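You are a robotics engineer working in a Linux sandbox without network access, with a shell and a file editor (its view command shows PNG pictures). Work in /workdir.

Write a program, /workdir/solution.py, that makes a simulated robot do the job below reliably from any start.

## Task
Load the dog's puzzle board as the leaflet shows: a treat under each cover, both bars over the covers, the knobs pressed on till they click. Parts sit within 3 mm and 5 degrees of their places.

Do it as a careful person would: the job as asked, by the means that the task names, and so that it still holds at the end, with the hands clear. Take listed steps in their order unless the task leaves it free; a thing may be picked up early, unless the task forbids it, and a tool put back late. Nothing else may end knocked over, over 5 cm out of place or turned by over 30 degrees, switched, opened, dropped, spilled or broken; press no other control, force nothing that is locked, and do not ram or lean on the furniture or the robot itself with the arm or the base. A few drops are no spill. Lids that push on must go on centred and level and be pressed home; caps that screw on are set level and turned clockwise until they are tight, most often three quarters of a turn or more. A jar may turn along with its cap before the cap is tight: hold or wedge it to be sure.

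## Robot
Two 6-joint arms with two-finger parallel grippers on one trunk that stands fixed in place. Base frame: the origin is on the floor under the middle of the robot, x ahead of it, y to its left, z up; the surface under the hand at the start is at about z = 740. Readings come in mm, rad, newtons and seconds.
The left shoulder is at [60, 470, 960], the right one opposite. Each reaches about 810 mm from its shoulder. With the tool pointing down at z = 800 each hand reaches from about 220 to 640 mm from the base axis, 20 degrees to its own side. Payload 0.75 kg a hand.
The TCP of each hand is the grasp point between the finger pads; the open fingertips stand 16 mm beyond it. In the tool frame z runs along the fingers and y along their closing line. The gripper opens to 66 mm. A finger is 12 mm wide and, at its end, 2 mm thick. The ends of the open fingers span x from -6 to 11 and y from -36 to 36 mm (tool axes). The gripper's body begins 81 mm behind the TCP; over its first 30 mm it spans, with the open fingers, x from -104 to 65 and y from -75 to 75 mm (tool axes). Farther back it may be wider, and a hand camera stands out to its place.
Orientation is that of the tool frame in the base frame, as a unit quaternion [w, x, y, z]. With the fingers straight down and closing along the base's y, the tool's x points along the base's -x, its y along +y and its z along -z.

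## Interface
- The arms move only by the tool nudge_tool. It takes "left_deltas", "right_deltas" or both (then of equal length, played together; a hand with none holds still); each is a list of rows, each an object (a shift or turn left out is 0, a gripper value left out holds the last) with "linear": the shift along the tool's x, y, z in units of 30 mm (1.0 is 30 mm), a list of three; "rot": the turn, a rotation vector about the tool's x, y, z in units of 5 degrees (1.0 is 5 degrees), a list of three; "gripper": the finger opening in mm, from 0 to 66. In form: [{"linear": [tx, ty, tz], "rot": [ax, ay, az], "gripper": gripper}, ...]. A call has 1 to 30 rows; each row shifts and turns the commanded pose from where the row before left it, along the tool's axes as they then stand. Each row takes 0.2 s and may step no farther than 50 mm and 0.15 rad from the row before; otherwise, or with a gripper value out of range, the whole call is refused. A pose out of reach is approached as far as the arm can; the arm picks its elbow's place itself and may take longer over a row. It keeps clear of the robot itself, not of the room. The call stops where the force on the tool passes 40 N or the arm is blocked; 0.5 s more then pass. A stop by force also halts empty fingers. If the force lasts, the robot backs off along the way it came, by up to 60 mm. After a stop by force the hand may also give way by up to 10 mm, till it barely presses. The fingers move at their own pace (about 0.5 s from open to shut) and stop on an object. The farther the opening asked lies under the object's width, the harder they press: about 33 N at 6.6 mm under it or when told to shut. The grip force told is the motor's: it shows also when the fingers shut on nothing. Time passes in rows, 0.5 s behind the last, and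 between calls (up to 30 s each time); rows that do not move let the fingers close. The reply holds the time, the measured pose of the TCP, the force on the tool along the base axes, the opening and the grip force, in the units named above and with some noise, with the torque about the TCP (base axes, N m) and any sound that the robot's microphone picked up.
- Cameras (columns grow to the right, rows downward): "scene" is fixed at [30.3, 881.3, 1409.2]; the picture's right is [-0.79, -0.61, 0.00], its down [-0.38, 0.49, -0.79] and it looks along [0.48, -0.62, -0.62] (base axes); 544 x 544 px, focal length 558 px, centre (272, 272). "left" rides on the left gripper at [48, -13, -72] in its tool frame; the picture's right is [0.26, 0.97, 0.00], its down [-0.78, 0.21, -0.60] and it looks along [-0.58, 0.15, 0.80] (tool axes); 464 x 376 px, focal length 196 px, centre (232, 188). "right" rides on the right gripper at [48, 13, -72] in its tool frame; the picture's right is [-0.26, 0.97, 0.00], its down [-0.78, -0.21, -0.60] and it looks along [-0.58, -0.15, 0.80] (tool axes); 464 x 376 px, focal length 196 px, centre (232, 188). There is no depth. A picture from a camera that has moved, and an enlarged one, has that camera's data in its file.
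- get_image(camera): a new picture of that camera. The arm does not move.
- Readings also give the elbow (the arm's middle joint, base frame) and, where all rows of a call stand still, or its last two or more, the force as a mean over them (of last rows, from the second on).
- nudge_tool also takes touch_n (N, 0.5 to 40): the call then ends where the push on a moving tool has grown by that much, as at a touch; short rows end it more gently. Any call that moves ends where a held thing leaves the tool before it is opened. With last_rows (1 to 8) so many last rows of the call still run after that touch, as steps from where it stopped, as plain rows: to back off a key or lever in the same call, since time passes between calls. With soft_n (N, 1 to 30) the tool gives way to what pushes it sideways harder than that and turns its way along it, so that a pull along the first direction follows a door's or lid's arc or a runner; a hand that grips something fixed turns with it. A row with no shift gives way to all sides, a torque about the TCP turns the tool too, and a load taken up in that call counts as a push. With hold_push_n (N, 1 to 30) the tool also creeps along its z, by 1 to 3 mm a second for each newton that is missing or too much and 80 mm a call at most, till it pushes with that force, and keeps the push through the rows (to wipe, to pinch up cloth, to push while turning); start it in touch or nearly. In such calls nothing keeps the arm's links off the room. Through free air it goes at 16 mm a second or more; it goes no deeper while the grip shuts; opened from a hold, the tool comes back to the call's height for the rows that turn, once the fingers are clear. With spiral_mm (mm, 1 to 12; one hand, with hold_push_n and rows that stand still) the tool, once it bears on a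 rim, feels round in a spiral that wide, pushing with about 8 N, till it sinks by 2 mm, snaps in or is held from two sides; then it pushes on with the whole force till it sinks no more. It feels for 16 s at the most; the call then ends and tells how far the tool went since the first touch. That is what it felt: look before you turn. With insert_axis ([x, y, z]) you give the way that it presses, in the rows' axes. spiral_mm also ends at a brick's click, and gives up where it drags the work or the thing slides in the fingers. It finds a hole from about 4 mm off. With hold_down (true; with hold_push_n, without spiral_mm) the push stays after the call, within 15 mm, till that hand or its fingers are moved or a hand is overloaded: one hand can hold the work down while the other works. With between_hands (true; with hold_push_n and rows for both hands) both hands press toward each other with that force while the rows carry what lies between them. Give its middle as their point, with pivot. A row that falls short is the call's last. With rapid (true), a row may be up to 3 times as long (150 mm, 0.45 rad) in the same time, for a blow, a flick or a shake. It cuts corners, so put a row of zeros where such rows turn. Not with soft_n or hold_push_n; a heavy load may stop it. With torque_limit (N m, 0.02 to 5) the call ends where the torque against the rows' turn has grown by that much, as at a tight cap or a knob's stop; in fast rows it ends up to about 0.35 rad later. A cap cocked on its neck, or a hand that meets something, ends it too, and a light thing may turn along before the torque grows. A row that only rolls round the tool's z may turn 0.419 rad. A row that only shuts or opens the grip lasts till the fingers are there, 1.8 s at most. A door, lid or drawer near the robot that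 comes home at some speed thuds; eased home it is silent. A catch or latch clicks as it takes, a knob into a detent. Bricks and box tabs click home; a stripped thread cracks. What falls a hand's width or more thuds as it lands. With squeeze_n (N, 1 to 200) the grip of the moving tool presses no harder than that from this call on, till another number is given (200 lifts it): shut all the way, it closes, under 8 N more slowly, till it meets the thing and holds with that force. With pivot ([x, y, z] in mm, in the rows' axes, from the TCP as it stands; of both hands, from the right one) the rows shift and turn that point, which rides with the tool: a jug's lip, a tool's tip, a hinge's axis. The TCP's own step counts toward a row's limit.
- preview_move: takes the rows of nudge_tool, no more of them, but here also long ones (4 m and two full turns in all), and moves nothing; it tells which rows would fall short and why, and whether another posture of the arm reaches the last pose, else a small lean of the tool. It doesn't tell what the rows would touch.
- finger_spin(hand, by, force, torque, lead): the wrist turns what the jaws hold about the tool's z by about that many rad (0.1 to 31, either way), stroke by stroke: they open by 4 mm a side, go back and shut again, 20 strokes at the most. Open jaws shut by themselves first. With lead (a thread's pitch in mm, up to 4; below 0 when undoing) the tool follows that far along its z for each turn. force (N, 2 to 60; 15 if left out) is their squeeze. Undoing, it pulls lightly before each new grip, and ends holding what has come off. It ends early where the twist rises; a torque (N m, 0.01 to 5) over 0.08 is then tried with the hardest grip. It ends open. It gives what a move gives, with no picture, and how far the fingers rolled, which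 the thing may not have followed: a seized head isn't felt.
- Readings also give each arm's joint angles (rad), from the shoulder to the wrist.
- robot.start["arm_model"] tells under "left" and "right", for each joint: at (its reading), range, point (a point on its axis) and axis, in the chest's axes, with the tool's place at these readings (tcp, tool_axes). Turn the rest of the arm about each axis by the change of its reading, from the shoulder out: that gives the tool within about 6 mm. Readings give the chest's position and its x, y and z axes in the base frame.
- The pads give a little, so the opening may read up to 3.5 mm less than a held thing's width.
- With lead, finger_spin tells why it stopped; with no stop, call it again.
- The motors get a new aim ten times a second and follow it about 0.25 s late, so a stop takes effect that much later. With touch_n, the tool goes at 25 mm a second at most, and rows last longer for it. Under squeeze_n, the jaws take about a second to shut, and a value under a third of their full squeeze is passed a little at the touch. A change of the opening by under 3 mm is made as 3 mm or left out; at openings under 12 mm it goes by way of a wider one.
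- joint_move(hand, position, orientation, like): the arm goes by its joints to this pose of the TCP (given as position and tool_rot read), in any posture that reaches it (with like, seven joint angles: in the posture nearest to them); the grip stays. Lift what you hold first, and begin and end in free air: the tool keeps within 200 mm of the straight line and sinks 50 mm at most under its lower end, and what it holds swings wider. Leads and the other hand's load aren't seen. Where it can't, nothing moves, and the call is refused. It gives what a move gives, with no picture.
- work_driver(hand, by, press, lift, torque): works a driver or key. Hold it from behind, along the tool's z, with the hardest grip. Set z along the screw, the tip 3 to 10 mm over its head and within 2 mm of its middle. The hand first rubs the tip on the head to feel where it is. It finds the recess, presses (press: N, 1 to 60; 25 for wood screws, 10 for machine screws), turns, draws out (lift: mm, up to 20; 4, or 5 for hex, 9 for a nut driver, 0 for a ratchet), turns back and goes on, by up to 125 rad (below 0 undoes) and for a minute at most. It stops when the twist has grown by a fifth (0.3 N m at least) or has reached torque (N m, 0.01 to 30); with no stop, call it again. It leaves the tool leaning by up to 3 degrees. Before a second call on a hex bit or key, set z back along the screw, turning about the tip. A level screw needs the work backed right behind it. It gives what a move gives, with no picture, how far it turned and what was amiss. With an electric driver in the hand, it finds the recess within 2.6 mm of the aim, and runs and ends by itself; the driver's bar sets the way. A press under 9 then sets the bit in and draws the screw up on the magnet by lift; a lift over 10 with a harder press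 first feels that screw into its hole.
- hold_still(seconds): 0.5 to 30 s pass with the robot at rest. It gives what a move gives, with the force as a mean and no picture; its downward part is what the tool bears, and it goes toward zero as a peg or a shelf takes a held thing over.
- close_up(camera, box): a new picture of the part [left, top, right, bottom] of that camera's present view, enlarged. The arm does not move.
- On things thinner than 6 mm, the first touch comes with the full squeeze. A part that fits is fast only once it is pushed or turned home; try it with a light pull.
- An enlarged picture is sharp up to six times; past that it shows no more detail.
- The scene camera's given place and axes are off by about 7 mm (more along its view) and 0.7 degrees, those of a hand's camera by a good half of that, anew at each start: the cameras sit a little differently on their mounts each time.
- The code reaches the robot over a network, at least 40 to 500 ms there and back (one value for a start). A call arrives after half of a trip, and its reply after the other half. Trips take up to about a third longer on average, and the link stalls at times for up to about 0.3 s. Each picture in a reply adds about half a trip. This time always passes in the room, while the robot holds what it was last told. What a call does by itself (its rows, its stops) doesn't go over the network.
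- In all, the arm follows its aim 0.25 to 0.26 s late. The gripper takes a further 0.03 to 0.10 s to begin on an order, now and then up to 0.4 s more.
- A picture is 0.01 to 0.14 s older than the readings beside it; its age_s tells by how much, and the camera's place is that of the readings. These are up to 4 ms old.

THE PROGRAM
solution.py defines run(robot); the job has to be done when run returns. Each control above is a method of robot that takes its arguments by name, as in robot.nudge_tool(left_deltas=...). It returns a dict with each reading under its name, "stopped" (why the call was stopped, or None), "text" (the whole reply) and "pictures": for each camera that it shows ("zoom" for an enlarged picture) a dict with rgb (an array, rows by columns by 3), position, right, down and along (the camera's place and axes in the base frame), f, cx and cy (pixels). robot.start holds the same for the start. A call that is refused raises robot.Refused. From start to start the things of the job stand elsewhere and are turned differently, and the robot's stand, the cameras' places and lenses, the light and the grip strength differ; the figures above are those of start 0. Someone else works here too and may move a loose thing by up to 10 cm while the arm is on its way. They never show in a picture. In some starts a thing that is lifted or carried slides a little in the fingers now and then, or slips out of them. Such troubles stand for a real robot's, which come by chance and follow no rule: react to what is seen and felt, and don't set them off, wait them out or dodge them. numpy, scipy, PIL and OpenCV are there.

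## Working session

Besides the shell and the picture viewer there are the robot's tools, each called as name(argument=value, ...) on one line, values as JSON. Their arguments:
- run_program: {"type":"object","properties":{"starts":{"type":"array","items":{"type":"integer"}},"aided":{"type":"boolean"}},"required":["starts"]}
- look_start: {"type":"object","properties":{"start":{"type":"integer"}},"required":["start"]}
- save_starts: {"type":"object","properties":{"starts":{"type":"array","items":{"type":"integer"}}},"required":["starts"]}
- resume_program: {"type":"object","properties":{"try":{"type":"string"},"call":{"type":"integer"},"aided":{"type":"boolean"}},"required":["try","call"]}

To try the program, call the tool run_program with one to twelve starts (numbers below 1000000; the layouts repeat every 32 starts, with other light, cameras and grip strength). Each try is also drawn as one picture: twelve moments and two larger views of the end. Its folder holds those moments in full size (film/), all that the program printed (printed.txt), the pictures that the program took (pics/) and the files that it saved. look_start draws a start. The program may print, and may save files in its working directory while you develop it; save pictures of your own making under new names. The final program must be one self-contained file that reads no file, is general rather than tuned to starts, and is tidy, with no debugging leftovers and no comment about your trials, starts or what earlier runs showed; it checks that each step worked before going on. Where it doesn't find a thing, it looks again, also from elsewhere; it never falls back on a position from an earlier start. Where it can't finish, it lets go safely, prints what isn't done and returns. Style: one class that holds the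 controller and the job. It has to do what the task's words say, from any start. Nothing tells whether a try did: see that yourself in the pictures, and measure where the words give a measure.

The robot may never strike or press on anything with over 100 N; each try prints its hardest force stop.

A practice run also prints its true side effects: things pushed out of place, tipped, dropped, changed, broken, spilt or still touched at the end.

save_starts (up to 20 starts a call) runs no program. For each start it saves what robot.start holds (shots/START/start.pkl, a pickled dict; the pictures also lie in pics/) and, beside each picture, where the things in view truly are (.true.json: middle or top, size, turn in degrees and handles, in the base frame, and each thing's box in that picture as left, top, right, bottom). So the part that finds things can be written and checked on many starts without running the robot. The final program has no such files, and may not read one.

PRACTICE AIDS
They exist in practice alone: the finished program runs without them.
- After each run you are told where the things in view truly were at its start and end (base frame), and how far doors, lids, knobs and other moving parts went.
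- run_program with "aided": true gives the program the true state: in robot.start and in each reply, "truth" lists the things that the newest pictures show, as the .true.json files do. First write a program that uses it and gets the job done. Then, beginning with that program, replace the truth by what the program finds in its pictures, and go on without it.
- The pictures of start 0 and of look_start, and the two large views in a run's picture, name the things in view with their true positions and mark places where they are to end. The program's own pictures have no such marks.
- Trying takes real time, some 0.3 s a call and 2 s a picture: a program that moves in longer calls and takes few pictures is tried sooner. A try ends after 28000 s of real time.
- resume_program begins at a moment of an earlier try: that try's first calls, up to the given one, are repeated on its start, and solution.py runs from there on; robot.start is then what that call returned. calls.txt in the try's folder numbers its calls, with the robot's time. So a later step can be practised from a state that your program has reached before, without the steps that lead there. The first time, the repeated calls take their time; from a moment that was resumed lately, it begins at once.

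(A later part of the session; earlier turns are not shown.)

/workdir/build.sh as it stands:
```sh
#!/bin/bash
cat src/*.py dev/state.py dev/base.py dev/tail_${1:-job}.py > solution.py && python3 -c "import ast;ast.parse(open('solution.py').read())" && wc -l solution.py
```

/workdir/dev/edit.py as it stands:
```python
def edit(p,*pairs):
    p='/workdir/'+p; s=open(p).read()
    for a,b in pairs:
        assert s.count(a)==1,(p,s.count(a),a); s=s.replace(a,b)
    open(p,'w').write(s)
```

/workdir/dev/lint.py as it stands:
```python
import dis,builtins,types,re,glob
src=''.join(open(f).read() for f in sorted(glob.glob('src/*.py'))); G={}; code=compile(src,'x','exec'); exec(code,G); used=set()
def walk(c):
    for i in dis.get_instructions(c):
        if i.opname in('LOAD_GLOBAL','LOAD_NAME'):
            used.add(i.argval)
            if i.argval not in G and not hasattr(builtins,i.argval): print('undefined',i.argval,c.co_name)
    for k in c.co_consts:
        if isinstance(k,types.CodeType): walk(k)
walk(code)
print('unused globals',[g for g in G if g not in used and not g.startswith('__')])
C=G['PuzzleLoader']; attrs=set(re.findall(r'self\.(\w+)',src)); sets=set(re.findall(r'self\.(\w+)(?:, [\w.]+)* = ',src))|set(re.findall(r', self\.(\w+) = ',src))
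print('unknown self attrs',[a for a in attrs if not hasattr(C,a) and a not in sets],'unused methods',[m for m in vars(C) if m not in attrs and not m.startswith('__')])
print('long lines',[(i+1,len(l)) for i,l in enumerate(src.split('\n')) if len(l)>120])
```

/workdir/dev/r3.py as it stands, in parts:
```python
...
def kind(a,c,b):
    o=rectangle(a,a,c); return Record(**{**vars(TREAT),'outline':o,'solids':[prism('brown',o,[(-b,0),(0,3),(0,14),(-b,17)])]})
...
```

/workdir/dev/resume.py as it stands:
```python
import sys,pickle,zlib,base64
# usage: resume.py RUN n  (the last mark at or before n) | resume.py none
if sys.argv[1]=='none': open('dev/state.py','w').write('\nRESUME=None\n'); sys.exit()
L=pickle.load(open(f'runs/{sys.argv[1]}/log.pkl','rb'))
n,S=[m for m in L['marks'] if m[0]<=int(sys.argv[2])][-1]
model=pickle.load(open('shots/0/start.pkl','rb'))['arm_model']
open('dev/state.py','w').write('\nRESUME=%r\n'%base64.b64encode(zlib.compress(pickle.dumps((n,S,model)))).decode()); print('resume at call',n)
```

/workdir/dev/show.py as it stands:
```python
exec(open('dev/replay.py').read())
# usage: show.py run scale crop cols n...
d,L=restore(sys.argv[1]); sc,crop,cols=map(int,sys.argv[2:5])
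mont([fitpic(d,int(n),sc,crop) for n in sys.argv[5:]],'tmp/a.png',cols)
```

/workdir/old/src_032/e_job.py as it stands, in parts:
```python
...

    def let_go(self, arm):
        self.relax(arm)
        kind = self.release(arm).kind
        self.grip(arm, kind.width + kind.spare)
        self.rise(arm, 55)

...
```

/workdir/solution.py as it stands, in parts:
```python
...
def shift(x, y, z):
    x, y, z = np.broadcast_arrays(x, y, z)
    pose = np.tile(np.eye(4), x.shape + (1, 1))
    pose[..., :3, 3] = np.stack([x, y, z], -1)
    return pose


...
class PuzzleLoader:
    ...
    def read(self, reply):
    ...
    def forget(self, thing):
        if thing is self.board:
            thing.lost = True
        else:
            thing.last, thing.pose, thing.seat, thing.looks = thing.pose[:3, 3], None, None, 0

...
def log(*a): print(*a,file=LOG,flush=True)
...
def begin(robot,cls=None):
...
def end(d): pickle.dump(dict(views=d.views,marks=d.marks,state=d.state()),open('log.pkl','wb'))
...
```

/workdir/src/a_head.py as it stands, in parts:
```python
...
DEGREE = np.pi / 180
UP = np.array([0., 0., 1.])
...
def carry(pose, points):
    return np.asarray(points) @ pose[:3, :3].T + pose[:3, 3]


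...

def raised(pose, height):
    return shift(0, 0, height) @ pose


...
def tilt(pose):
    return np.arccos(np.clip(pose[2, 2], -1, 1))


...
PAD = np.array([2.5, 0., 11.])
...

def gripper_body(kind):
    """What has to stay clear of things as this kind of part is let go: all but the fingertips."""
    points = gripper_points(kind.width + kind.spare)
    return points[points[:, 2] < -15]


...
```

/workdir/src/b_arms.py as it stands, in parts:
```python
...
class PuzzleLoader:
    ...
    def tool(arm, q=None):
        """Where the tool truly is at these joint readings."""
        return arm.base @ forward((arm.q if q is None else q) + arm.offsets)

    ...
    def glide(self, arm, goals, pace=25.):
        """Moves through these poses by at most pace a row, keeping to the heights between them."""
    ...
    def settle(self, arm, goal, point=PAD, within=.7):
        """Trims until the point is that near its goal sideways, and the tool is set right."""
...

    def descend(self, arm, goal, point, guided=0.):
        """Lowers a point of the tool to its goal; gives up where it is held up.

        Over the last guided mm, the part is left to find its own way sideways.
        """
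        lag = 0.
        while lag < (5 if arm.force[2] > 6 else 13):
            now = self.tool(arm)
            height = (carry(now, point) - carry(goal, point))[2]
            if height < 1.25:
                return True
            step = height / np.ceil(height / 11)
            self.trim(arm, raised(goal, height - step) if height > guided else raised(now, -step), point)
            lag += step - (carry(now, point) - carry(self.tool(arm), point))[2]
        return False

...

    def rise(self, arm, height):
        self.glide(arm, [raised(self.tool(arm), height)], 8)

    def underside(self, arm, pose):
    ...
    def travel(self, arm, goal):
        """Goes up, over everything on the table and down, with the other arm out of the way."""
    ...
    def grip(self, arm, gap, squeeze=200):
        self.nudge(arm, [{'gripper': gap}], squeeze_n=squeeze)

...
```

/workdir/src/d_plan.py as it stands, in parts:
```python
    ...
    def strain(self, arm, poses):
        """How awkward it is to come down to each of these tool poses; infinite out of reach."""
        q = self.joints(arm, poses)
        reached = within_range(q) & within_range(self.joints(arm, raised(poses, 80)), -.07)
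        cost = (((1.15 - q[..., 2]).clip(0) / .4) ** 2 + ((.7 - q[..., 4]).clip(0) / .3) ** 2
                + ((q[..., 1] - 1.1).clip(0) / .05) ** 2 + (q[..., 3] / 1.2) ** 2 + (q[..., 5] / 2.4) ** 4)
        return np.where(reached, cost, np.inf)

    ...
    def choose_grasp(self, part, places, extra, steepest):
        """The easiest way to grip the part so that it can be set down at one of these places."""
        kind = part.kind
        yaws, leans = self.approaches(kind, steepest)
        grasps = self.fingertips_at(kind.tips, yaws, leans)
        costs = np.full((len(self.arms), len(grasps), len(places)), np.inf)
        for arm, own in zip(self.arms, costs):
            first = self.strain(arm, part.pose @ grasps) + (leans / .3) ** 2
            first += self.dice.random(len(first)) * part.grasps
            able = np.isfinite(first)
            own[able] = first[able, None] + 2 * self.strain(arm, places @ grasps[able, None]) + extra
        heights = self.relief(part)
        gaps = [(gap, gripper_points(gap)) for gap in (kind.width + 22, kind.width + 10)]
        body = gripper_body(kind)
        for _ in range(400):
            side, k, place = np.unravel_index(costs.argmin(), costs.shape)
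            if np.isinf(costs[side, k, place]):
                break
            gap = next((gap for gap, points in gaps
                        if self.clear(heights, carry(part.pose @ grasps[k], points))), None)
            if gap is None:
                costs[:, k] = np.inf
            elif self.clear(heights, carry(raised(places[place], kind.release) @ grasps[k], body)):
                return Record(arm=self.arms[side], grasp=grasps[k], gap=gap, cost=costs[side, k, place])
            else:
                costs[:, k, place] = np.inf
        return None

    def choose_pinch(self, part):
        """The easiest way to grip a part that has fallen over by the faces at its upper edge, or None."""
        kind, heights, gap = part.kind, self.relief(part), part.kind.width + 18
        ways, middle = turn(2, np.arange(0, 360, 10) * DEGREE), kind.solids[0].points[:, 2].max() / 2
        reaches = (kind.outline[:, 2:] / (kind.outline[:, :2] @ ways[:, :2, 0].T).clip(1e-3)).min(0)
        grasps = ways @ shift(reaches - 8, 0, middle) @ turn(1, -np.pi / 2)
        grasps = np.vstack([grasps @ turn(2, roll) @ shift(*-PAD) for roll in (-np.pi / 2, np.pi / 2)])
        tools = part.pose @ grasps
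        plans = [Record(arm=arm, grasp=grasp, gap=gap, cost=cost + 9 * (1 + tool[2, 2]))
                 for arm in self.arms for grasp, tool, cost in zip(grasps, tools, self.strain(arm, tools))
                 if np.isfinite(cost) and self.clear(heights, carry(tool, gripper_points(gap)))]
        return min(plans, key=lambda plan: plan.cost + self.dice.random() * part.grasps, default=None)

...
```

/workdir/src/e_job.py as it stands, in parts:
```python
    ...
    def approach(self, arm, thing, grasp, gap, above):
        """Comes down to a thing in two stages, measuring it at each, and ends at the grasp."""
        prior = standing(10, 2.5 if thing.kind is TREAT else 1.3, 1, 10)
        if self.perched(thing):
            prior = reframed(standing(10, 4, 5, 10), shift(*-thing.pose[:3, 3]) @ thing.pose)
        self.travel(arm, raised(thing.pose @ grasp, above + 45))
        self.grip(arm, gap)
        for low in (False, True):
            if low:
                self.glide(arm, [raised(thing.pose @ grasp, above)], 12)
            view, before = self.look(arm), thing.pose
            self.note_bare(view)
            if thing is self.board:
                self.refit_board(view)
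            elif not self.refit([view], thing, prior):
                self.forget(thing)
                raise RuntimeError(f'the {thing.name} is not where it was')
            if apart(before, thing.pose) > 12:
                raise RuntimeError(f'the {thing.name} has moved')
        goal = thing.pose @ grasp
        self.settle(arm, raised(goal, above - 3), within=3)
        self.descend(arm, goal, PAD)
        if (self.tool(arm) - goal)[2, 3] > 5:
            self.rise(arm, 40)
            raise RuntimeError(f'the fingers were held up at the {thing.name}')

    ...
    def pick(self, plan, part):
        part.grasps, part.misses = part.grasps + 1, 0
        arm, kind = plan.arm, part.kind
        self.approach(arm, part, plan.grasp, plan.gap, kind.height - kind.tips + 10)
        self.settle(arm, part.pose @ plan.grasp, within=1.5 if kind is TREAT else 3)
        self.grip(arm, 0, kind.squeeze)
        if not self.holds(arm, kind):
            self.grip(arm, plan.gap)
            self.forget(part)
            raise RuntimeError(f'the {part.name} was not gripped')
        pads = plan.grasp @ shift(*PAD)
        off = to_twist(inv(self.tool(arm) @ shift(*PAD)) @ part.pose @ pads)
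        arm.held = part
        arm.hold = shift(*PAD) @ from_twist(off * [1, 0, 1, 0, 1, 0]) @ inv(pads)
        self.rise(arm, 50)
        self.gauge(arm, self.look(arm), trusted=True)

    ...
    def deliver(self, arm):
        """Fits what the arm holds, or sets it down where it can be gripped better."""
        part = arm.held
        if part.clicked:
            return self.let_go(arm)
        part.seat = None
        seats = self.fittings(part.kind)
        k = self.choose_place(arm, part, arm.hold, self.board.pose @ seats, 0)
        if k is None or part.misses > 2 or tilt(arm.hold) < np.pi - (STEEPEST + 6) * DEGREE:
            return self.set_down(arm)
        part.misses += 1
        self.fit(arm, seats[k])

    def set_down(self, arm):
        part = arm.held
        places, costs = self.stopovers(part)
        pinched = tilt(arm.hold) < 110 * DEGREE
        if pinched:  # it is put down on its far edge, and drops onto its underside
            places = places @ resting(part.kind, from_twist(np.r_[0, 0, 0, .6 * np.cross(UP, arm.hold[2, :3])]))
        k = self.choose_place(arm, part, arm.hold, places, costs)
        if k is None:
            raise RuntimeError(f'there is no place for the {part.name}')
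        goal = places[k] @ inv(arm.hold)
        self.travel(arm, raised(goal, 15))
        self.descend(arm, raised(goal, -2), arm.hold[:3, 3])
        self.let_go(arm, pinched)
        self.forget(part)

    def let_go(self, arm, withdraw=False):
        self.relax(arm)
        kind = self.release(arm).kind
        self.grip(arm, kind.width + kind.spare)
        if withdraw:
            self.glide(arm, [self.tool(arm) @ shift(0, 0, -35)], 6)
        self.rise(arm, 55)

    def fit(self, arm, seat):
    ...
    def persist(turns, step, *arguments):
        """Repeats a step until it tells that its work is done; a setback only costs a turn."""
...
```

```bash
cd /workdir && awk '{print} /RESULT round/{exit}' runs/033_start5/log.txt | cut -c1-170 | head -120
```

```text
[413] SEARCH round cover [428.8 118.1 836.9] 0
      [414] glide left to [429.4  94.1 921.1] miss [ 1.2  1.4 -0.9] q [-0.8  0.7  0.9 -0.0  1.6 -1.3]
      [415] grip 66 -> 65.8 0.1 moved [-0.2 -0.5 -0.2]
      [417] glide left to [422.0 110.2 922.5] miss [ 0.2  1.4 -1.4] q [-0.8  0.7  1.0 -0.0  1.5 -0.2]
      [419] glide left to [438.4 125.5 922.4] miss [-0.4  0.0 -1.3] q [-0.7  0.7  1.0 -0.0  1.5  1.3]
   FOUND round cover (array([440.4,  88.2, 769.0]), -124, 131)
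[420] APPROACH round cover left at [440.4  88.2 769.0] -124 tilt 131 lean 90 gap 32 t 888.7
      [421] glide left to [456.0 106.1 861.5] miss [ 0.1 -2.1  0.1] q [-0.5  0.8  1.2 -0.7  1.3  0.5]
      [422] grip 32 -> 31.6 0.0 moved [ 0.0 -0.0 -0.7]
   [423] refit round cover True score 0.85 share 0.93 n2 moved [-0.0 -0.0 -0.5 -1.2 -1.2  1.0] z 28.4
      [424] glide left to [455.9 105.3 817.3] miss [ 0.5 -0.7  0.1] q [-0.5  0.9  1.2 -0.7  1.3  0.5]
   [425] refit round cover True score 0.80 share 0.94 n2 moved [ 0.8 -0.2  0.3  0.3 -0.6  0.1] z 27.6
      [426] trim [ 0.5 -0.5 -3.8  0.4 -0.1 -0.1] -> [-0.3 -0.7 -0.7  0.5  0.2 -0.0] F [-4.0  1.0  2.0]
      [427] trim [-0.3 -0.7 -9.2  0.5  0.2 -0.0] -> [-0.8 -0.2  1.6  0.1  0.2 -0.2] F [-3.0  2.0  2.0]
      [428] trim [-0.8 -0.2 -8.4  0.1  0.2 -0.2] -> [-3.8  3.5 -7.8  0.9  0.6 -0.3] F [-3.0  2.0  7.0]
      [429] glide left to [459.5 101.5 842.9] miss [-0.4 -0.1 -1.6] q [-0.5  0.8  1.1 -0.7  1.3  0.4]
[429] SETBACK the fingers were held up at the round cover
[429] APPROACH round cover left at [440.2  87.6 768.5] -126 tilt 129 lean 90 gap 32 t 909.5
      [430] glide left to [451.7 107.7 861.4] miss [-0.0 -1.3  3.0] q [-0.5  0.7  1.4 -0.8  1.1  0.5]
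      [431] grip 32 -> 31.6 0.0 moved [-0.2  0.1 -0.4]
   [432] refit round cover True score 1.00 share 1.01 n2 moved [ -5.1 -22.6   4.9 -31.5   2.2 -15.8] z 29.0
[432] SETBACK the round cover has moved
[432] APPROACH round cover left at [462.4  79.6 769.9] -101 tilt 129 lean 90 gap 32 t 913.0
      [433] glide left to [472.8 101.7 861.0] miss [ 0.2  0.1 -1.6] q [-0.5  0.8  1.2 -0.8  1.2 -0.1]
      [434] grip 32 -> 31.6 0.1 moved [0.2 0.0 0.0]
   [435] refit round cover True score 1.00 share 0.76 n1 moved [ 0.1 -0.2 -0.4 -0.1  0.7  0.2] z 29.1
      [436] glide left to [473.1 101.5 815.8] miss [ 1.3 -0.4  0.7] q [-0.5  0.9  1.2 -0.8  1.2  0.0]
   [437] refit round cover True score 0.99 share 1.06 n1 moved [ 1.4 -0.3  0.2 -0.2 -0.8 -0.7] z 27.9
      [438] trim [ 1.9 -0.2 -3.2  0.7 -0.5  0.4] -> [-1.2 -2.3  0.2 -0.0  0.3  0.0] F [ 1.0 -0.0  1.0]
      [439] trim [-1.2 -2.3 -8.9 -0.0  0.3  0.0] -> [ 2.0 -0.4  0.5 -0.4 -0.3  0.0] F [-5.0  4.0  3.0]
      [440] trim [ 2.0 -0.4 -8.7 -0.4 -0.3  0.0] -> [-3.6  1.3 -7.3  0.4  1.0 -0.5] F [-2.0  3.0  9.0]
      [441] glide left to [476.4  99.4 841.0] miss [-0.2  0.0 -0.8] q [-0.5  0.8  1.2 -0.8  1.2 -0.0]
[441] SETBACK the fingers were held up at the round cover
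[441] APPROACH round cover left at [462.8  78.4 768.7] -100 tilt 129 lean 90 gap 32 t 927.3
      [442] glide left to [472.9 100.6 860.0] miss [1.8 0.1 3.4] q [-0.5  0.8  1.2 -0.8  1.2 -0.1]
      [443] grip 32 -> 31.6 0.0 moved [-0.2  0.1 -0.4]
   [444] refit round cover True score 1.00 share 0.61 n2 moved [ -4.7 -18.6   2.4 -25.7   6.1 -14.3] z 27.8
[444] SETBACK the round cover has moved
[444] APPROACH round cover left at [481.7  82.5 768.7] -77 tilt 130 lean 90 gap 32 t 930.3
      [445] glide left to [480.9 107.9 858.5] miss [-0.2 -1.1  2.7] q [-0.5  0.6  1.5 -1.0  0.8 -0.2]
      [446] grip 32 -> 31.6 0.1 moved [-0.1 -0.0 -0.4]
   [447] refit round cover True score 0.99 share 0.65 n1 moved [ 0.0 -0.1  0.1 -0.2  0.0  0.0] z 27.7
      [448] glide left to [480.9 108.0 813.3] miss [-0.2 -1.5 -1.0] q [-0.5  0.7  1.5 -1.1  0.8 -0.1]
   [449] refit round cover True score 1.00 share 1.07 n1 moved [-0.2 -0.4 -0.3 -0.5 -0.2 -0.4] z 27.9
      [450] trim [ 0.6 -0.3 -3.8  0.3  0.1  0.4] -> [ 0.2 -2.0  1.5  0.2 -0.1  0.1] F [-1.0 -1.0  1.0]
      [451] trim [ 0.2 -2.0 -8.5  0.2 -0.1  0.1] -> [-1.4  1.4 -2.5  0.5  0.9 -0.2] F [1.0 1.0 3.0]
      [452] trim [-1.4  1.4 -9.8  0.5  0.9 -0.2] -> [-2.3  1.3 -9.0  0.6  0.7 -0.4] F [-3.0  5.0 13.0]
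      [453] glide left to [483.3 106.8 842.3] miss [ 0.7  0.4 -2.1] q [-0.5  0.7  1.5 -1.1  0.8 -0.2]
[453] SETBACK the fingers were held up at the round cover
[453] APPROACH round cover left at [482.2  82.8 768.8] -76 tilt 129 lean 90 gap 32 t 944.9
      [454] glide left to [481.1 108.0 858.7] miss [-1.2 -1.0 -0.8] q [-0.5  0.6  1.5 -1.0  0.8 -0.3]
      [455] grip 32 -> 31.6 0.0 moved [-0.1  0.2 -0.4]
   [456] refit round cover True score 0.99 share 0.66 n1 moved [ 1.0  0.9 -1.4  1.1 -0.3  1.1] z 28.3
      [457] glide left to [481.9 106.2 814.0] miss [-1.7 -1.1 -0.7] q [-0.5  0.7  1.5 -1.1  0.8 -0.1]
   [458] refit round cover True score 1.00 share 1.07 n1 moved [ 0.3 -0.5  0.3 -0.5 -0.1 -1.0] z 27.8
      [459] trim [-1.3 -0.0 -4.1  0.6  0.0  0.8] -> [-0.1 -0.4 -0.2  0.2 -0.4 -0.1] F [1.0 1.0 2.0]
      [460] trim [-0.1 -0.4 -9.1  0.2 -0.4 -0.1] -> [ 1.0  0.1 -0.3  0.2 -0.6 -0.1] F [1.0 1.0 2.0]
      [461] trim [ 1.0  0.1 -9.2  0.2 -0.6 -0.1] -> [-2.1  1.1 -7.3  0.8  0.8 -0.2] F [-1.0  3.0  8.0]
      [462] glide left to [483.7 105.2 840.1] miss [-0.5 -0.0 -1.4] q [-0.5  0.7  1.5 -1.1  0.8 -0.2]
[462] SETBACK the fingers were held up at the round cover
[462] APPROACH round cover left at [482.6  81.1 768.7] -77 tilt 129 lean 90 gap 32 t 957.8
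      [463] glide left to [477.3 104.7 860.5] miss [ 1.9 -0.2  2.8] q [-0.6  0.6  1.6 -1.0  0.6 -0.3]
      [464] grip 32 -> 31.6 0.0 moved [-1.5 -0.1 -0.4]
   [465] refit round cover True score 0.99 share 1.01 n1 moved [ 2.8  1.9 -2.9  1.9 -0.5  1.7] z 28.0
      [466] glide left to [478.6 100.5 815.6] miss [-0.5  1.3 -3.5] q [-0.6  0.7  1.6 -1.1  0.6 -0.2]
   [467] refit round cover True score 1.00 share 1.06 n1 moved [ 0.0  0.3 -0.0  0.1 -0.1  1.0] z 28.0
      [468] trim [ 0.0  2.5 -6.5 -0.3  0.7 -0.9] -> [-1.5 -0.2  0.3  0.6  1.0  0.3] F [-3.0 -0.0  2.0]
      [469] trim [-1.5 -0.2 -8.9  0.6  1.0  0.3] -> [-2.2 -0.4 -2.4  0.4  0.5 -0.3] F [-1.0  0.0  1.0]
      [470] trim [ -2.2  -0.4 -10.1   0.4   0.5  -0.3] -> [-2.0  0.9 -6.5  0.8  0.5 -0.1] F [-3.0  4.0  9.0]
      [471] glide left to [480.7  99.7 842.1] miss [ 0.3  2.7 -1.8] q [-0.6  0.6  1.6 -1.0  0.6 -0.3]
[471] SETBACK the fingers were held up at the round cover
[471] APPROACH round cover left at [482.5  76.5 768.9] -81 tilt 129 lean 90 gap 32 t 971.0
      [472] glide left to [474.4  98.4 861.5] miss [ 0.0  0.5 -1.8] q [-0.6  0.5  1.7 -0.8  0.4 -0.5]
      [473] grip 32 -> 31.6 0.1 moved [-0.1 -0.0  0.1]
   [474] refit round cover True score 1.00 share 0.95 n1 moved [ 0.8  0.1 -1.5  0.1  0.0 -0.7] z 28.4
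      [475] glide left to [474.8  96.7 817.0] miss [ 0.2  0.2 -0.2] q [-0.6  0.6  1.7 -1.0  0.4 -0.3]
   [476] refit round cover True score 1.00 share 1.12 n1 moved [ 0.8  0.1  0.1 -0.0 -0.6 -0.7] z 27.8
      [477] trim [ 0.7  0.3 -3.1  0.6 -0.5  0.3] -> [-0.6 -0.5 -0.0  0.8 -0.0 -0.1] F [ 1.0 -0.0  1.0]
      [478] trim [-0.6 -0.5 -9.0  0.8 -0.0 -0.1] -> [ 1.0 -1.6  0.4  0.1 -0.1  0.1] F [-1.0  1.0  1.0]
      [479] trim [ 1.0 -1.6 -8.8  0.1 -0.1  0.1] -> [ 1.2  0.1  0.2  0.5 -0.0  0.2] F [-1.0  1.0  2.0]
      [480] trim [ 1.2  0.1 -8.6  0.5 -0.0  0.2] -> [-0.9 -0.4  0.5  0.3  0.7 -0.2] F [-1.0  2.0  1.0]
   arrived [-0.9  0.3  0.4  0.6 -0.4  0.2]
      [481] grip 0 -> 12.0 24.9 moved [-0.2  0.2 -0.4]
      [482] glide left to [475.2  96.7 835.6] miss [0.0 0.6 0.1] q [-0.6  0.6  1.7 -0.9  0.4 -0.4]
   [483] gauge  round cover 0.92 [-1.2 -0.7  0.4 -0.6 -0.4 -0.0] 0.94 [-0.8 -0.3  2.0 -0.4 -3.0  0.1]
[483] SETDOWN round cover
      [484] glide left to [507.5 480.1 791.6] miss [-1.5  4.9  0.5] q [-0.3  1.0  1.1  0.7  1.7 -0.8]
      [485] trim [-1.5  5.3 -8.1  0.8 -0.1 -0.1] -> [-2.2 -0.8 -1.1 -0.0  0.0  0.1] F [ 1.0 -0.0  1.0]
      [486] trim [-2.2 -0.8 -9.3 -0.0  0.0  0.1] -> [ 0.2  0.2 -1.5  0.5 -0.1 -0.3] F [ 1.0 -0.0  1.0]
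      [487] trim [ 0.2  0.2 -1.5  0.5 -0.1 -0.3] -> [-0.2 -1.5 -1.0 -0.0 -0.4  0.3] F [-4.0 -0.0  5.0]
      [489] grip 28 -> 28.0 0.1 moved [-0.1 -0.2 -0.2]
      [490] glide left to [520.1 455.4 795.6] miss [ 1.0  1.0 -0.4] q [-0.3  1.1  1.0  0.6  1.7 -0.8]
      [491] glide left to [519.1 454.4 851.0] miss [-0.7  0.8 -2.9] q [-0.3  0.9  1.0  0.7  1.8 -0.7]
[491] SEARCH round cover [497.5 498.0 753.7] 0
      [492] glide left to [515.2 482.2 921.1] miss [-0.6 -0.3 -1.4] q [ 0.0  0.5  1.4 -0.0  1.4 -1.2]
      [493] grip 66 -> 66.1 0.1 moved [-0.1  0.1 -0.2]
      [495] glide left to [497.3 489.9 922.7] miss [ 0.6 -1.3 -1.4] q [ 0.0  0.4  1.5 -0.0  1.3  0.0]
      [497] glide left to [498.9 510.2 922.4] miss [ 0.6 -0.9 -1.2] q [ 0.1  0.4  1.5 -0.0  1.3  1.3]
   FOUND round cover (array([494.2, 504.1, 741.6]), 2, 0)
[498] APPROACH round cover left at [494.2 504.1 741.6] 2 tilt 0 lean 0 gap 36 t 1020.5
      [499] glide left to [494.8 506.7 852.1] miss [ 0.2 -2.2  0.4] q [ 0.1  0.4  1.7 -0.0  1.0 -1.2]
      [500] grip 36 -> 36.1 0.0 moved [-1.0 -0.2 -0.7]
   [501] refit round cover True score 0.93 share 1.06 n1 moved [ 0.4 -0.7  0.2  0.0 -0.1 -0.9] z 0.9
      [502] glide left to [495.2 506.0 807.3] miss [ 0.7  1.5 -2.5] q [ 0.1  0.5  1.7 -0.0  0.9 -1.2]
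   [503] refit round cover True score 0.97 share 1.01 n1 moved [ 0.2 -0.3  0.3 -0.1  0.1 -2.2] z 1.2
      [504] trim [ 1.8  2.2 -5.2  0.1  0.1 -2.1] -> [-0.3 -0.2  1.7 -0.6  0.5  0.0] F [1.0 0.0 2.0]
      [505] trim [-0.3 -0.2 -8.4 -0.6  0.5  0.0] -> [ 0.3  1.1  0.4 -0.3  0.5 -0.1] F [ 2.0 -0.0  2.0]
      [506] trim [ 0.3  1.1 -8.2 -0.3  0.5 -0.1] -> [ 1.6  0.1  1.1 -0.6  0.0  0.2] F [-0.0  1.0  2.0]
      [507] trim [ 1.6  0.1 -7.2 -0.6  0.0  0.2] -> [ 3.2  0.1  1.5 -0.6 -0.5  0.2] F [-3.0 -1.0  2.0]
   arrived [ 1.0  2.9  1.5 -0.7 -0.4  0.2]
      [508] trim [ 3.2  0.1  0.0 -0.6 -0.5  0.2] -> [-2.4 -0.5  0.7 -0.7  0.9 -0.3] F [-2.0 -0.0  1.0]
      [509] grip 0 -> 12.6 24.4 moved [0.1 0.0 0.0]
      [510] glide left to [497.9 506.0 825.3] miss [ 1.0  1.9 -1.4] q [ 0.1  0.5  1.7 -0.0  0.9 -1.2]
   [511] gauge  round cover 0.99 [-1.0 -0.6  0.4  0.3 -0.4 -0.1] 1.00 [-0.5 -0.5  1.1  0.4 -2.6 -0.5]
[511] FIT round cover left [-106.0  -46.0   30.0] lean 1
      [512] glide left to [279.0 107.1 853.7] miss [ 0.8 -0.3 -2.4] q [-1.0  0.4  1.7 -0.0  1.0 -0.1]
   [513] gauge  round cover 1.00 [-0.1 -0.0  0.3 -0.1 -0.1 -0.1] 1.00 [ 0.1  0.0  0.8 -0.1 -0.9  0.1]
   [513] refit board True score 0.97 share 0.61 n1 moved [-0.3 -0.3 -0.5  0.0 -0.0 -0.1] z -0.5
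      [514] glide left to [278.8 107.5 827.9] miss [ 0.7 -0.4 -0.3] q [-1.0  0.4  1.8 -0.0  0.9 -0.1]
   [515] gauge  round cover 0.71 [ 0.0 -0.1 -0.0  0.0 -0.0  0.2] 0.89 [  2.7   0.1  -1.0  -0.0 -12.9   1.3]
```

```bash
cd /workdir && python3 - <<'E'
exec(open('dev/edit.py').read())
edit('src/d_plan.py',
("return Record(arm=self.arms[side], grasp=grasps[k], gap=gap, cost=costs[side, k, place])","return Record(arm=self.arms[side], grasp=grasps[k], gap=gap, run_in=0, cost=costs[side, k, place])"),
("Record(arm=arm, grasp=grasp, gap=gap, cost=cost","Record(arm=arm, grasp=grasp, gap=gap, run_in=15, cost=cost"))
edit('src/e_job.py',
("self.approach(arm, part, plan.grasp, plan.gap, kind.height - kind.tips + 10)","self.approach(arm, part, plan.grasp @ shift(0, 0, -plan.run_in), plan.gap, kind.height - kind.tips + 10)"))
E
python3 dev/lint.py; grep -E "SETBACK|DROP|FOUND|APPROACH sq" runs/028_start3/log.txt | sed -n 1,14p | cut -c1-150; grep -E "SETBACK|DROP|FOUND|SEARCH|APPROACH kn|FIT kn" runs/028_start4/log.txt | grep -A8 "DROP knob" | cut -c1-150
cat > dev/tail_one.py <<'E'
def run(robot):
    """Fits only the parts named here."""
    d=begin(robot); t=time.process_time()
    try:
        d.persist(14,d.advance,[p for p in d.parts if p.name==NAME]); d.persist(3,d.retire)
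    except Exception as e: print('ERR',traceback.format_exc()[-900:]); log('ERR',e)
    print('cpu',round(time.process_time()-t),'t',d.reply['t'],'fitted',sum(p.seat is not None for p in d.parts))
    end(d)
E
python3 dev/resume.py 028_start3 354; ./build.sh one; echo "NAME='square cover'" >> solution.py
```

```text
unused globals ['PuzzleLoader']
unknown self attrs [] unused methods ['work']
long lines []
[150] DROP treat [106.6  46.1  94.2]
[151] SETBACK dropped
   FOUND treat (array([423.2, -27.7, 747.6]), -71, 0)
[341] APPROACH square cover left at [442.2 360.5 739.6] -24 tilt 0 lean 0 gap 36 t 743.2
[353] DROP square cover [-124.9   99.2   95.1]
[354] SETBACK dropped
   FOUND square cover (array([417.5, 205.9, 759.8]), 58, 62)
[361] APPROACH square cover left at [417.5 205.9 759.8] 58 tilt 62 lean 5 gap 36 t 782.4
[370] SETBACK the fingers were held up at the square cover
[370] APPROACH square cover left at [417.5 206.2 760.3] 60 tilt 61 lean 0 gap 36 t 802.6
[373] SETBACK the square cover is not where it was
   FOUND square cover (array([421.4, 213.3, 762.7]), -2, 89)
[889] APPROACH square cover left at [421.4 213.3 762.7] -2 tilt 89 lean 40 gap 36 t 2020.8
   FOUND square cover (array([509.4, 486.5, 740.1]), 28, 0)
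[662] DROP knob [-118.0   40.8  110.0]
[663] SETBACK dropped
[663] SEARCH knob [ 255.2 -106.8  851.5] 0
[671] SEARCH knob [ 255.2 -106.8  851.5] 1
[677] SEARCH knob [ 255.2 -106.8  851.5] 2
   FOUND knob (array([ 357.5, -395.1,  742.2]), -3, 0)
[704] APPROACH knob right at [ 357.5 -395.1  742.2] -3 tilt 0 lean 5 gap 52 t 1386.7
[707] SETBACK the knob is not where it was
[707] SEARCH knob [ 357.5 -395.1  742.2] 0
resume at call 354
1677 solution.py
```

resume_program(try="028_start3", call=354, aided=true)

```text
start 3: the program ran to its end; ended at 1340 s after 151 calls; force stops 0; side effects: pz square is still touched; picture: runs/034_start3/film.png
truly, at the start (base frame, mm): puzzle board middle [540.0, 58.0, 775.0], turned -90.0 degrees; dog treat middle [482.0, -292.0, 752.0], turned -96.0 degrees; dog treat middle [472.0, -339.0, 752.0], turned -115.0 degrees; dog treat middle [529.0, -303.0, 752.0], turned -99.0 degrees; dog treat middle [519.0, -350.0, 752.0], turned -88.0 degrees; dog treat middle [576.0, -314.0, 752.0], turned -108.0 degrees; dog treat middle [565.0, -360.0, 752.0], turned -93.0 degrees; round cover middle [593.0, 299.0, 759.0], turned -101.0 degrees; square cover middle [447.0, 362.0, 759.0], turned -115.0 degrees; triangle cover middle [543.0, 429.0, 759.0], turned 20.0 degrees; hexagon cover middle [653.0, 452.0, 759.0], turned -150.0 degrees; oval cover middle [490.0, 562.0, 759.0], turned 169.0 degrees; pentagon cover middle [341.0, 467.0, 759.0], turned 153.0 degrees; lock bar middle [503.0, -139.0, 747.0], turned 175.0 degrees; lock bar middle [555.0, -200.0, 747.0], turned 180.0 degrees; lock knob middle [752.0, 377.0, 753.0], turned 79.0 degrees
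truly, at the end (base frame, mm): puzzle board middle [351.0, 58.0, 775.0], turned -71.0 degrees; dog treat middle [379.0, 118.0, 757.0], turned -161.0 degrees; dog treat middle [322.0, -2.0, 757.0], turned 21.0 degrees; dog treat middle [298.0, 71.0, 757.0], turned 19.0 degrees; dog treat middle [273.0, 144.0, 757.0], turned -72.0 degrees; dog treat middle [405.0, 44.0, 757.0], turned -70.0 degrees; dog treat middle [430.0, -27.0, 757.0], turned -71.0 degrees; round cover middle [593.0, 299.0, 759.0], turned -101.0 degrees; square cover middle [335.0, 576.0, 1029.0], turned -66.0 degrees; triangle cover middle [543.0, 429.0, 759.0], turned 20.0 degrees; hexagon cover middle [653.0, 452.0, 759.0], turned -150.0 degrees; oval cover middle [490.0, 562.0, 759.0], turned 169.0 degrees; pentagon cover middle [341.0, 467.0, 759.0], turned 153.0 degrees; lock bar middle [503.0, -139.0, 747.0], turned 175.0 degrees; lock bar middle [555.0, -200.0, 747.0], turned 180.0 degrees; lock knob middle [752.0, 377.0, 753.0], turned 79.0 degrees
Setback: the fingers were held up at the square cover.
Setback: the square cover is not where it was.
cpu 272 t 1340.1 fitted 6
```

```bash
cd /workdir && head -42 runs/034_start3/log.txt | cut -c1-170; python3 dev/show.py 034_start3 3 150 3 357 359 361 364 366 373
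```

```text
[354] SEARCH square cover [398.7 207.2 835.4] 0
      [355] glide left to [402.8 212.9 921.6] miss [ 0.7 -0.2  1.1] q [-0.7  0.4  1.5  0.0  1.3  1.0]
      [356] grip 66 -> 65.8 0.0 moved [ 0.2 -0.2  0.9]
      [358] glide left to [393.8 198.5 921.5] miss [0.6 0.4 0.5] q [-0.7  0.4  1.5  0.0  1.3 -0.1]
      [360] glide left to [398.5 187.1 920.6] miss [ 0.1 -0.8  0.5] q [-0.7  0.4  1.5  0.0  1.3 -0.9]
   FOUND square cover (array([417.3, 205.9, 760.6]), 60, 60)
[361] APPROACH square cover left at [417.3 205.9 760.6] 60 tilt 60 lean 0 gap 36 t 782.0
      [362] glide left to [435.7 230.8 853.2] miss [ 1.4 -1.6  4.0] q [-0.2  0.7  1.5 -0.9  1.5  0.8]
      [363] grip 36 -> 35.8 0.1 moved [ 0.8 -0.0 -0.8]
   [364] refit square cover True score 0.80 share 0.59 n2 moved [-0.6  0.2  1.6  0.5  1.0 -0.5] z 21.9
      [365] glide left to [436.5 231.9 809.0] miss [-0.9 -0.2  0.0] q [-0.2  0.8  1.5 -0.9  1.4  0.9]
   [366] refit square cover True score 0.86 share 0.79 n2 moved [ 1.1 -1.2 -1.9  4.9 -2.1  0.9] z 20.0
      [367] trim [ 1.6 -2.7 -4.8  3.3  2.0 -4.0] -> [-0.8 -1.3  1.3 -0.7 -0.2 -0.3] F [-6.0  2.0  2.0]
      [368] trim [-0.8 -1.3 -8.6 -0.7 -0.2 -0.3] -> [-0.6  0.3 -0.1  0.3  0.3 -0.1] F [-5.0  1.0  2.0]
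      [369] trim [-0.6  0.3 -8.6  0.3  0.3 -0.1] -> [-1.4  1.4 -6.7  0.9  0.6 -0.2] F [-5.0  3.0 11.0]
      [370] glide left to [440.4 226.6 833.2] miss [ 0.9 -0.3  0.6] q [-0.2  0.8  1.4 -0.9  1.5  0.8]
[370] SETBACK the fingers were held up at the square cover
[370] APPROACH square cover left at [418.2 205.3 760.0] 61 tilt 59 lean 5 gap 36 t 808.0
      [371] glide left to [438.3 229.9 852.2] miss [ 0.0 -0.0  0.4] q [-0.2  0.7  1.5 -0.8  1.5 -0.3]
      [372] grip 36 -> 35.8 0.2 moved [-0.2 -0.4 -0.1]
   [373] refit square cover False score 0.26 share 0.19 n2 moved [-0.2  4.5 -1.1 -1.7  1.1  5.6] z 19.9
[373] SETBACK the square cover is not where it was
[373] SEARCH square cover [418.2 205.3 760.0] 0
      [374] glide left to [420.8 183.4 920.3] miss [-0.8  1.5 -3.1] q [-0.7  0.5  1.4  0.0  1.4 -1.1]
      [375] grip 66 -> 65.8 0.0 moved [ 1.2 -1.1  1.5]
      [377] glide left to [414.5 202.2 921.7] miss [-0.0 -0.9  0.9] q [-0.7  0.4  1.5  0.0  1.3  0.2]
      [379] glide left to [427.5 212.8 921.4] miss [ 1.2  0.6 -0.5] q [-0.6  0.4  1.4  0.1  1.3  1.4]
[380] SEARCH square cover [418.2 205.3 760.0] 1
      [381] glide left to [451.0 204.6 921.4] miss [ 0.5 -0.4 -0.4] q [-0.6  0.5  1.3  0.0  1.4  1.4]
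      [383] glide left to [437.8 190.9 921.6] miss [0.2 0.7 0.9] q [-0.6  0.5  1.3  0.0  1.4  0.0]
      [385] glide left to [446.4 174.4 920.2] miss [1.7 1.4 0.5] q [-0.7  0.6  1.2  0.0  1.4 -1.2]
[386] SEARCH square cover [418.2 205.3 760.0] 2
      [387] glide left to [458.9 499.6 980.0] miss [-0.5 -0.7 -0.0] q [ 0.1  0.2  1.6  0.0  1.4 -0.2]
      [389] glide left to [395.5 252.1 980.0] miss [-0.4 -1.1  0.4] q [-0.6  0.2  1.6  0.0  1.4 -0.3]
      [391] glide left to [213.9 100.8 980.0] miss [ 1.2  2.0 -1.6] q [-1.2  0.2  1.6  0.0  1.4 -0.3]
      [393] glide left to [329.5  25.3 980.0] miss [ 2.1 -1.5 -0.5] q [-1.1  0.3  1.5  0.3  0.9 -0.4]
      [395] glide left to [509.7 208.9 980.0] miss [-2.7  0.2 -1.7] q [-0.6  0.3  1.5  0.3  0.9 -0.4]
      [397] glide left to [578.5 430.5 980.0] miss [ 0.3 -1.2 -0.5] q [-0.2  0.3  1.5  0.3  0.9 -0.4]
      [399] glide left to [ 341.0  541.7 1060.0] miss [-1.9 -1.8  0.5] q [ 0.2 -0.2  1.8  0.0  1.5  0.1]
      [400] glide right to [ 458.3 -506.7  980.0] miss [-0.1 -0.1  0.2] q [-0.1  0.2  1.6 -0.0  1.4 -0.3]
      [401] grip 66 -> 65.8 0.1 moved [ 0.3 -0.0  0.1]
      [403] glide right to [ 399.3 -258.2  980.0] miss [ 0.5 -1.7 -1.0] q [ 0.6  0.2  1.5 -0.0  1.4 -0.3]Traceback (most recent call last):
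  File "/workdir/dev/show.py", line 4, in <module>
    mont([fitpic(d,int(n),sc,crop) for n in sys.argv[5:]],'tmp/a.png',cols)
          ~~~~~~^^^^^^^^^^^^^^^^^^
  File "<string>", line 41, in fitpic
IndexError: list index out of range
```

View /workdir/runs/034_start3/film.png

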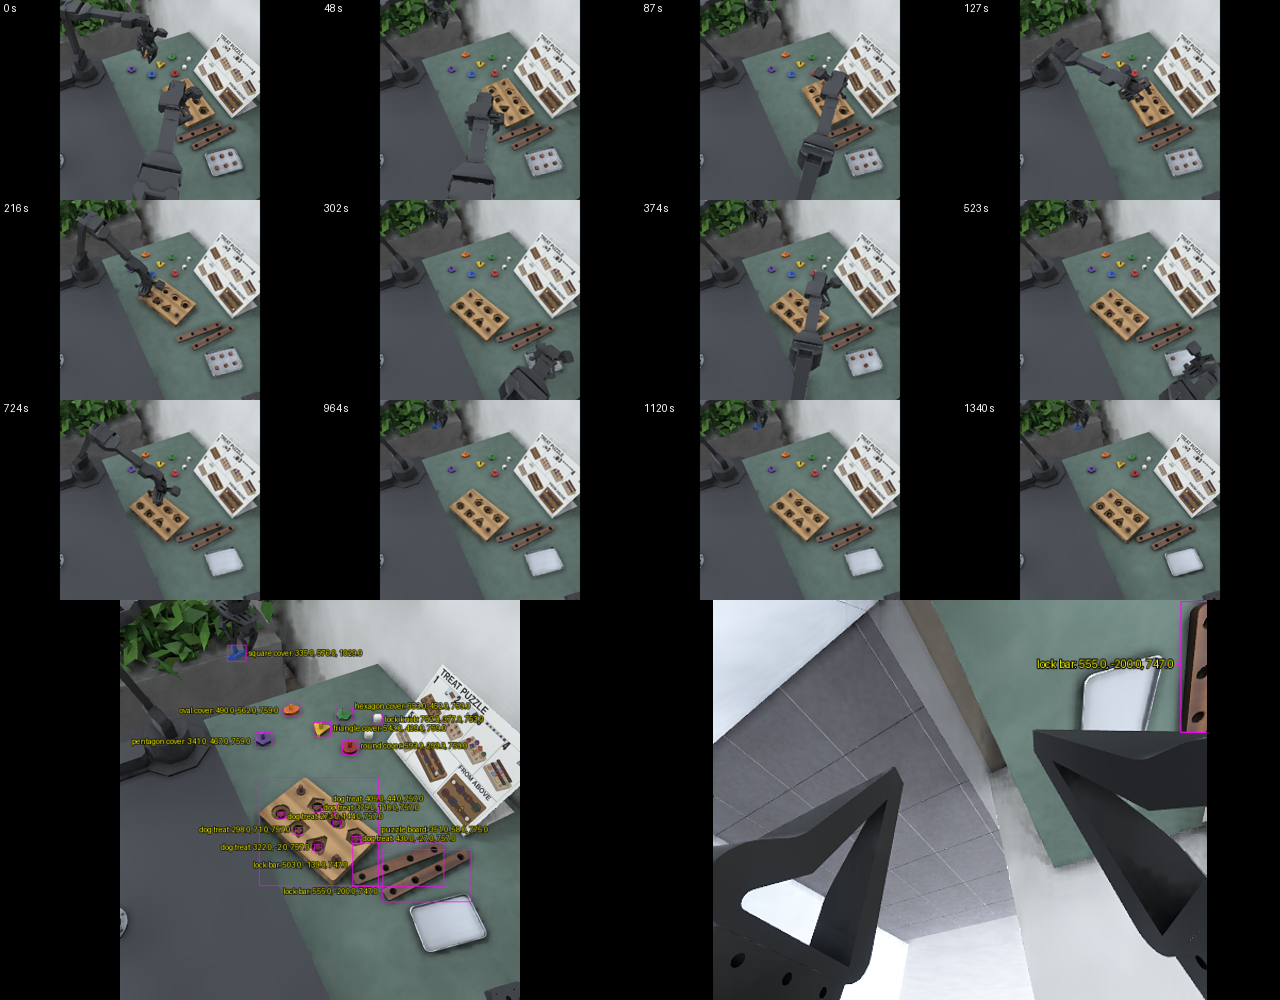

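```bash
cd /workdir && python3 - <<'E'
exec(open('dev/edit.py').read())
edit('src/a_head.py',("""def raised(pose, height):
    return shift(0, 0, height) @ pose
""","""def raised(pose, height, up=UP):
    return shift(*height * up) @ pose
"""))
edit('src/b_arms.py',
("def descend(self, arm, goal, point, guided=0.):","def descend(self, arm, goal, point, guided=0., up=UP):"),
("while lag < (5 if arm.force[2] > 6 else 13):","while lag < (5 if arm.force @ up > 6 else 13):"),
("height = (carry(now, point) - carry(goal, point))[2]","height = (carry(now, point) - carry(goal, point)) @ up"),
("raised(goal, height - step) if height > guided else raised(now, -step), point)","raised(goal, height - step, up) if height > guided else raised(now, -step, up), point)"),
("lag += step - (carry(now, point) - carry(self.tool(arm), point))[2]","lag += step - (carry(now, point) - carry(self.tool(arm), point)) @ up"),
("""    def rise(self, arm, height):
        self.glide(arm, [raised(self.tool(arm), height)], 8)
""","""    def rise(self, arm, height, up=UP):
        self.glide(arm, [raised(self.tool(arm), height, up)], 8)
"""))
edit('src/d_plan.py',
("gap=gap, run_in=0, cost","gap=gap, cost"),("gap=gap, run_in=15, cost","gap=gap, cost"),
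("""            first = self.strain(arm, part.pose @ grasps) + (leans / .3) ** 2
""","""            first = self.strain(arm, part.pose @ grasps) + (leans / .3) ** 2 + (slants / .2) ** 2
"""),
("""        costs = np.full((len(self.arms), len(grasps), len(places)), np.inf)
""","""        slants = (part.pose @ grasps)[:, 2, 1]
        costs = np.full((len(self.arms), len(grasps), len(places)), np.inf)
"""))
edit('src/e_job.py',
("plan.grasp @ shift(0, 0, -plan.run_in), plan.gap","plan.grasp, plan.gap"),
("""        self.travel(arm, raised(thing.pose @ grasp, above + 45))
""","""        up = way_out(thing.pose @ grasp)
        self.travel(arm, raised(raised(thing.pose @ grasp, above, up), 45))
"""),
("[raised(thing.pose @ grasp, above)], 12)","[raised(thing.pose @ grasp, above, up)], 12)"),
("""        self.settle(arm, raised(goal, above - 3), within=3)
        self.descend(arm, goal, PAD)
        if (self.tool(arm) - goal)[2, 3] > 5:
            self.rise(arm, 40)
""","""        self.settle(arm, raised(goal, above - 3, up), within=3)
        self.descend(arm, goal, PAD, up=up)
        if (self.tool(arm) - goal)[:3, 3] @ up > 5:
            self.rise(arm, 40, up)
"""),
("""        pinched = tilt(arm.hold) < 110 * DEGREE
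        if pinched:  # it is put down on its far edge, and drops onto its underside
""","""        if tilt(arm.hold) < 110 * DEGREE:  # pinched, it is put down on its far edge and drops onto its underside
"""),
("        self.let_go(arm, pinched)\n","        self.let_go(arm)\n"),
("def let_go(self, arm, withdraw=False):","def let_go(self, arm):"),
("""        if withdraw:
            self.glide(arm, [self.tool(arm) @ shift(0, 0, -35)], 6)
        self.rise(arm, 55)
""","""        self.rise(arm, 55, way_out(self.tool(arm)))
"""),
("""            self.grip(arm, plan.gap)
            self.forget(part)
""","""            self.grip(arm, plan.gap)
            self.forget(part)
            self.rise(arm, 40, way_out(self.tool(arm)))
"""))
edit('src/a_head.py',('''def gripper_body(kind):''','''def way_out(tool):
    """Open fingers leave a part straight up, but along their length where one is above the other."""
    return UP if abs(tool[2, 1]) < .2 else -tool[:3, 2]


def gripper_body(kind):'''))
E
python3 dev/lint.py; ./build.sh one; echo "NAME='square cover'" >> solution.py
```

```text
unused globals ['PuzzleLoader']
unknown self attrs [] unused methods ['work']
long lines []
1682 solution.py
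```

resume_program(try="028_start3", call=354, aided=true)

```text
start 3: the program ran to its end; ended at 855 s after 41 calls; force stops 0; side effects: none; picture: runs/035_start3/film.png
truly, at the start (base frame, mm): puzzle board middle [540.0, 58.0, 775.0], turned -90.0 degrees; dog treat middle [482.0, -292.0, 752.0], turned -96.0 degrees; dog treat middle [472.0, -339.0, 752.0], turned -115.0 degrees; dog treat middle [529.0, -303.0, 752.0], turned -99.0 degrees; dog treat middle [519.0, -350.0, 752.0], turned -88.0 degrees; dog treat middle [576.0, -314.0, 752.0], turned -108.0 degrees; dog treat middle [565.0, -360.0, 752.0], turned -93.0 degrees; round cover middle [593.0, 299.0, 759.0], turned -101.0 degrees; square cover middle [447.0, 362.0, 759.0], turned -115.0 degrees; triangle cover middle [543.0, 429.0, 759.0], turned 20.0 degrees; hexagon cover middle [653.0, 452.0, 759.0], turned -150.0 degrees; oval cover middle [490.0, 562.0, 759.0], turned 169.0 degrees; pentagon cover middle [341.0, 467.0, 759.0], turned 153.0 degrees; lock bar middle [503.0, -139.0, 747.0], turned 175.0 degrees; lock bar middle [555.0, -200.0, 747.0], turned 180.0 degrees; lock knob middle [752.0, 377.0, 753.0], turned 79.0 degrees
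truly, at the end (base frame, mm): puzzle board middle [351.0, 58.0, 775.0], turned -71.0 degrees; dog treat middle [379.0, 118.0, 757.0], turned -161.0 degrees; dog treat middle [322.0, -2.0, 757.0], turned 21.0 degrees; dog treat middle [272.0, 144.0, 757.0], turned -72.0 degrees; dog treat middle [405.0, 44.0, 757.0], turned -70.0 degrees; dog treat middle [430.0, -27.0, 757.0], turned -71.0 degrees; round cover middle [593.0, 299.0, 759.0], turned -101.0 degrees; square cover middle [297.0, 72.0, 789.0], turned 109.0 degrees; triangle cover middle [543.0, 429.0, 759.0], turned 20.0 degrees; hexagon cover middle [653.0, 452.0, 759.0], turned -150.0 degrees; oval cover middle [490.0, 562.0, 759.0], turned 169.0 degrees; pentagon cover middle [341.0, 467.0, 759.0], turned 153.0 degrees; lock bar middle [503.0, -139.0, 747.0], turned 175.0 degrees; lock bar middle [555.0, -200.0, 747.0], turned 180.0 degrees; lock knob middle [752.0, 377.0, 753.0], turned 79.0 degrees; lock knob middle [682.0, 322.0, 753.0], turned -65.0 degrees
cpu 12 t 855.2 fitted 7
```

```bash
cd /workdir && grep -vE "trim|glide|refit board" runs/035_start3/log.txt | cut -c1-170 | head -30; python3 dev/resume.py 028_start4 707; ./build.sh one; echo "NAME='knob'" >> solution.py
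```

```text
[354] SEARCH square cover [398.7 207.2 835.4] 0
      [356] grip 66 -> 65.8 0.0 moved [ 0.2 -0.2  0.9]
   FOUND square cover (array([417.5, 206.0, 760.3]), 61, 61)
[361] APPROACH square cover left at [417.5 206.0 760.3] 61 tilt 61 lean 5 gap 36 t 782.0
      [363] grip 36 -> 35.8 0.1 moved [-1.0  0.3 -1.6]
   [364] refit square cover True score 0.97 share 0.80 n1 moved [-1.2 -0.1  1.1  0.5  0.7 -2.1] z 21.8
   [366] refit square cover True score 1.00 share 0.85 n1 moved [ 0.3  0.4 -0.2  0.5  0.1  0.7] z 21.4
   arrived [-0.7  1.0  0.6  0.2  0.4  0.5]
      [371] grip 0 -> 12.5 31.2 moved [ 0.3  0.4 -0.6]
   [373] gauge  square cover 0.98 [-1.6 -0.1 -0.5  0.1  0.1 -1.5] 0.96 [-2.2 -0.2 -0.0  0.0  2.0 -1.6]
[373] FIT square cover left [-30.0 -46.0  30.0] lean 5
   [375] gauge  square cover 1.00 [-0.2 -0.0  0.1  0.0  0.3  0.5] 1.00 [-0.6 -0.0  0.5 -0.1  1.5  0.4]
   [377] gauge  square cover 0.95 [-0.0 -0.1  0.0  0.0  0.3  0.5] 0.94 [-0.2 -0.1  0.2  0.0  1.0  0.4]
   letgo square cover [-0.9  0.5  2.4 -0.2  0.0 -0.2]
      [388] grip 28 -> 27.6 0.0 moved [-0.0 -0.3  0.0]
      [391] grip 66 -> 65.5 0.0 moved [ 0.2 -0.1  0.0]
   [394] refit square cover True score 1.00 share 2.00 n1 moved [-0.1 -0.2 -0.6 -0.0 -1.9 -0.0] z 29.3
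   RESULT square cover [-0.1 -0.2 -0.6 -0.0 -1.9 -0.0] 1.00
resume at call 707
1682 solution.py
```

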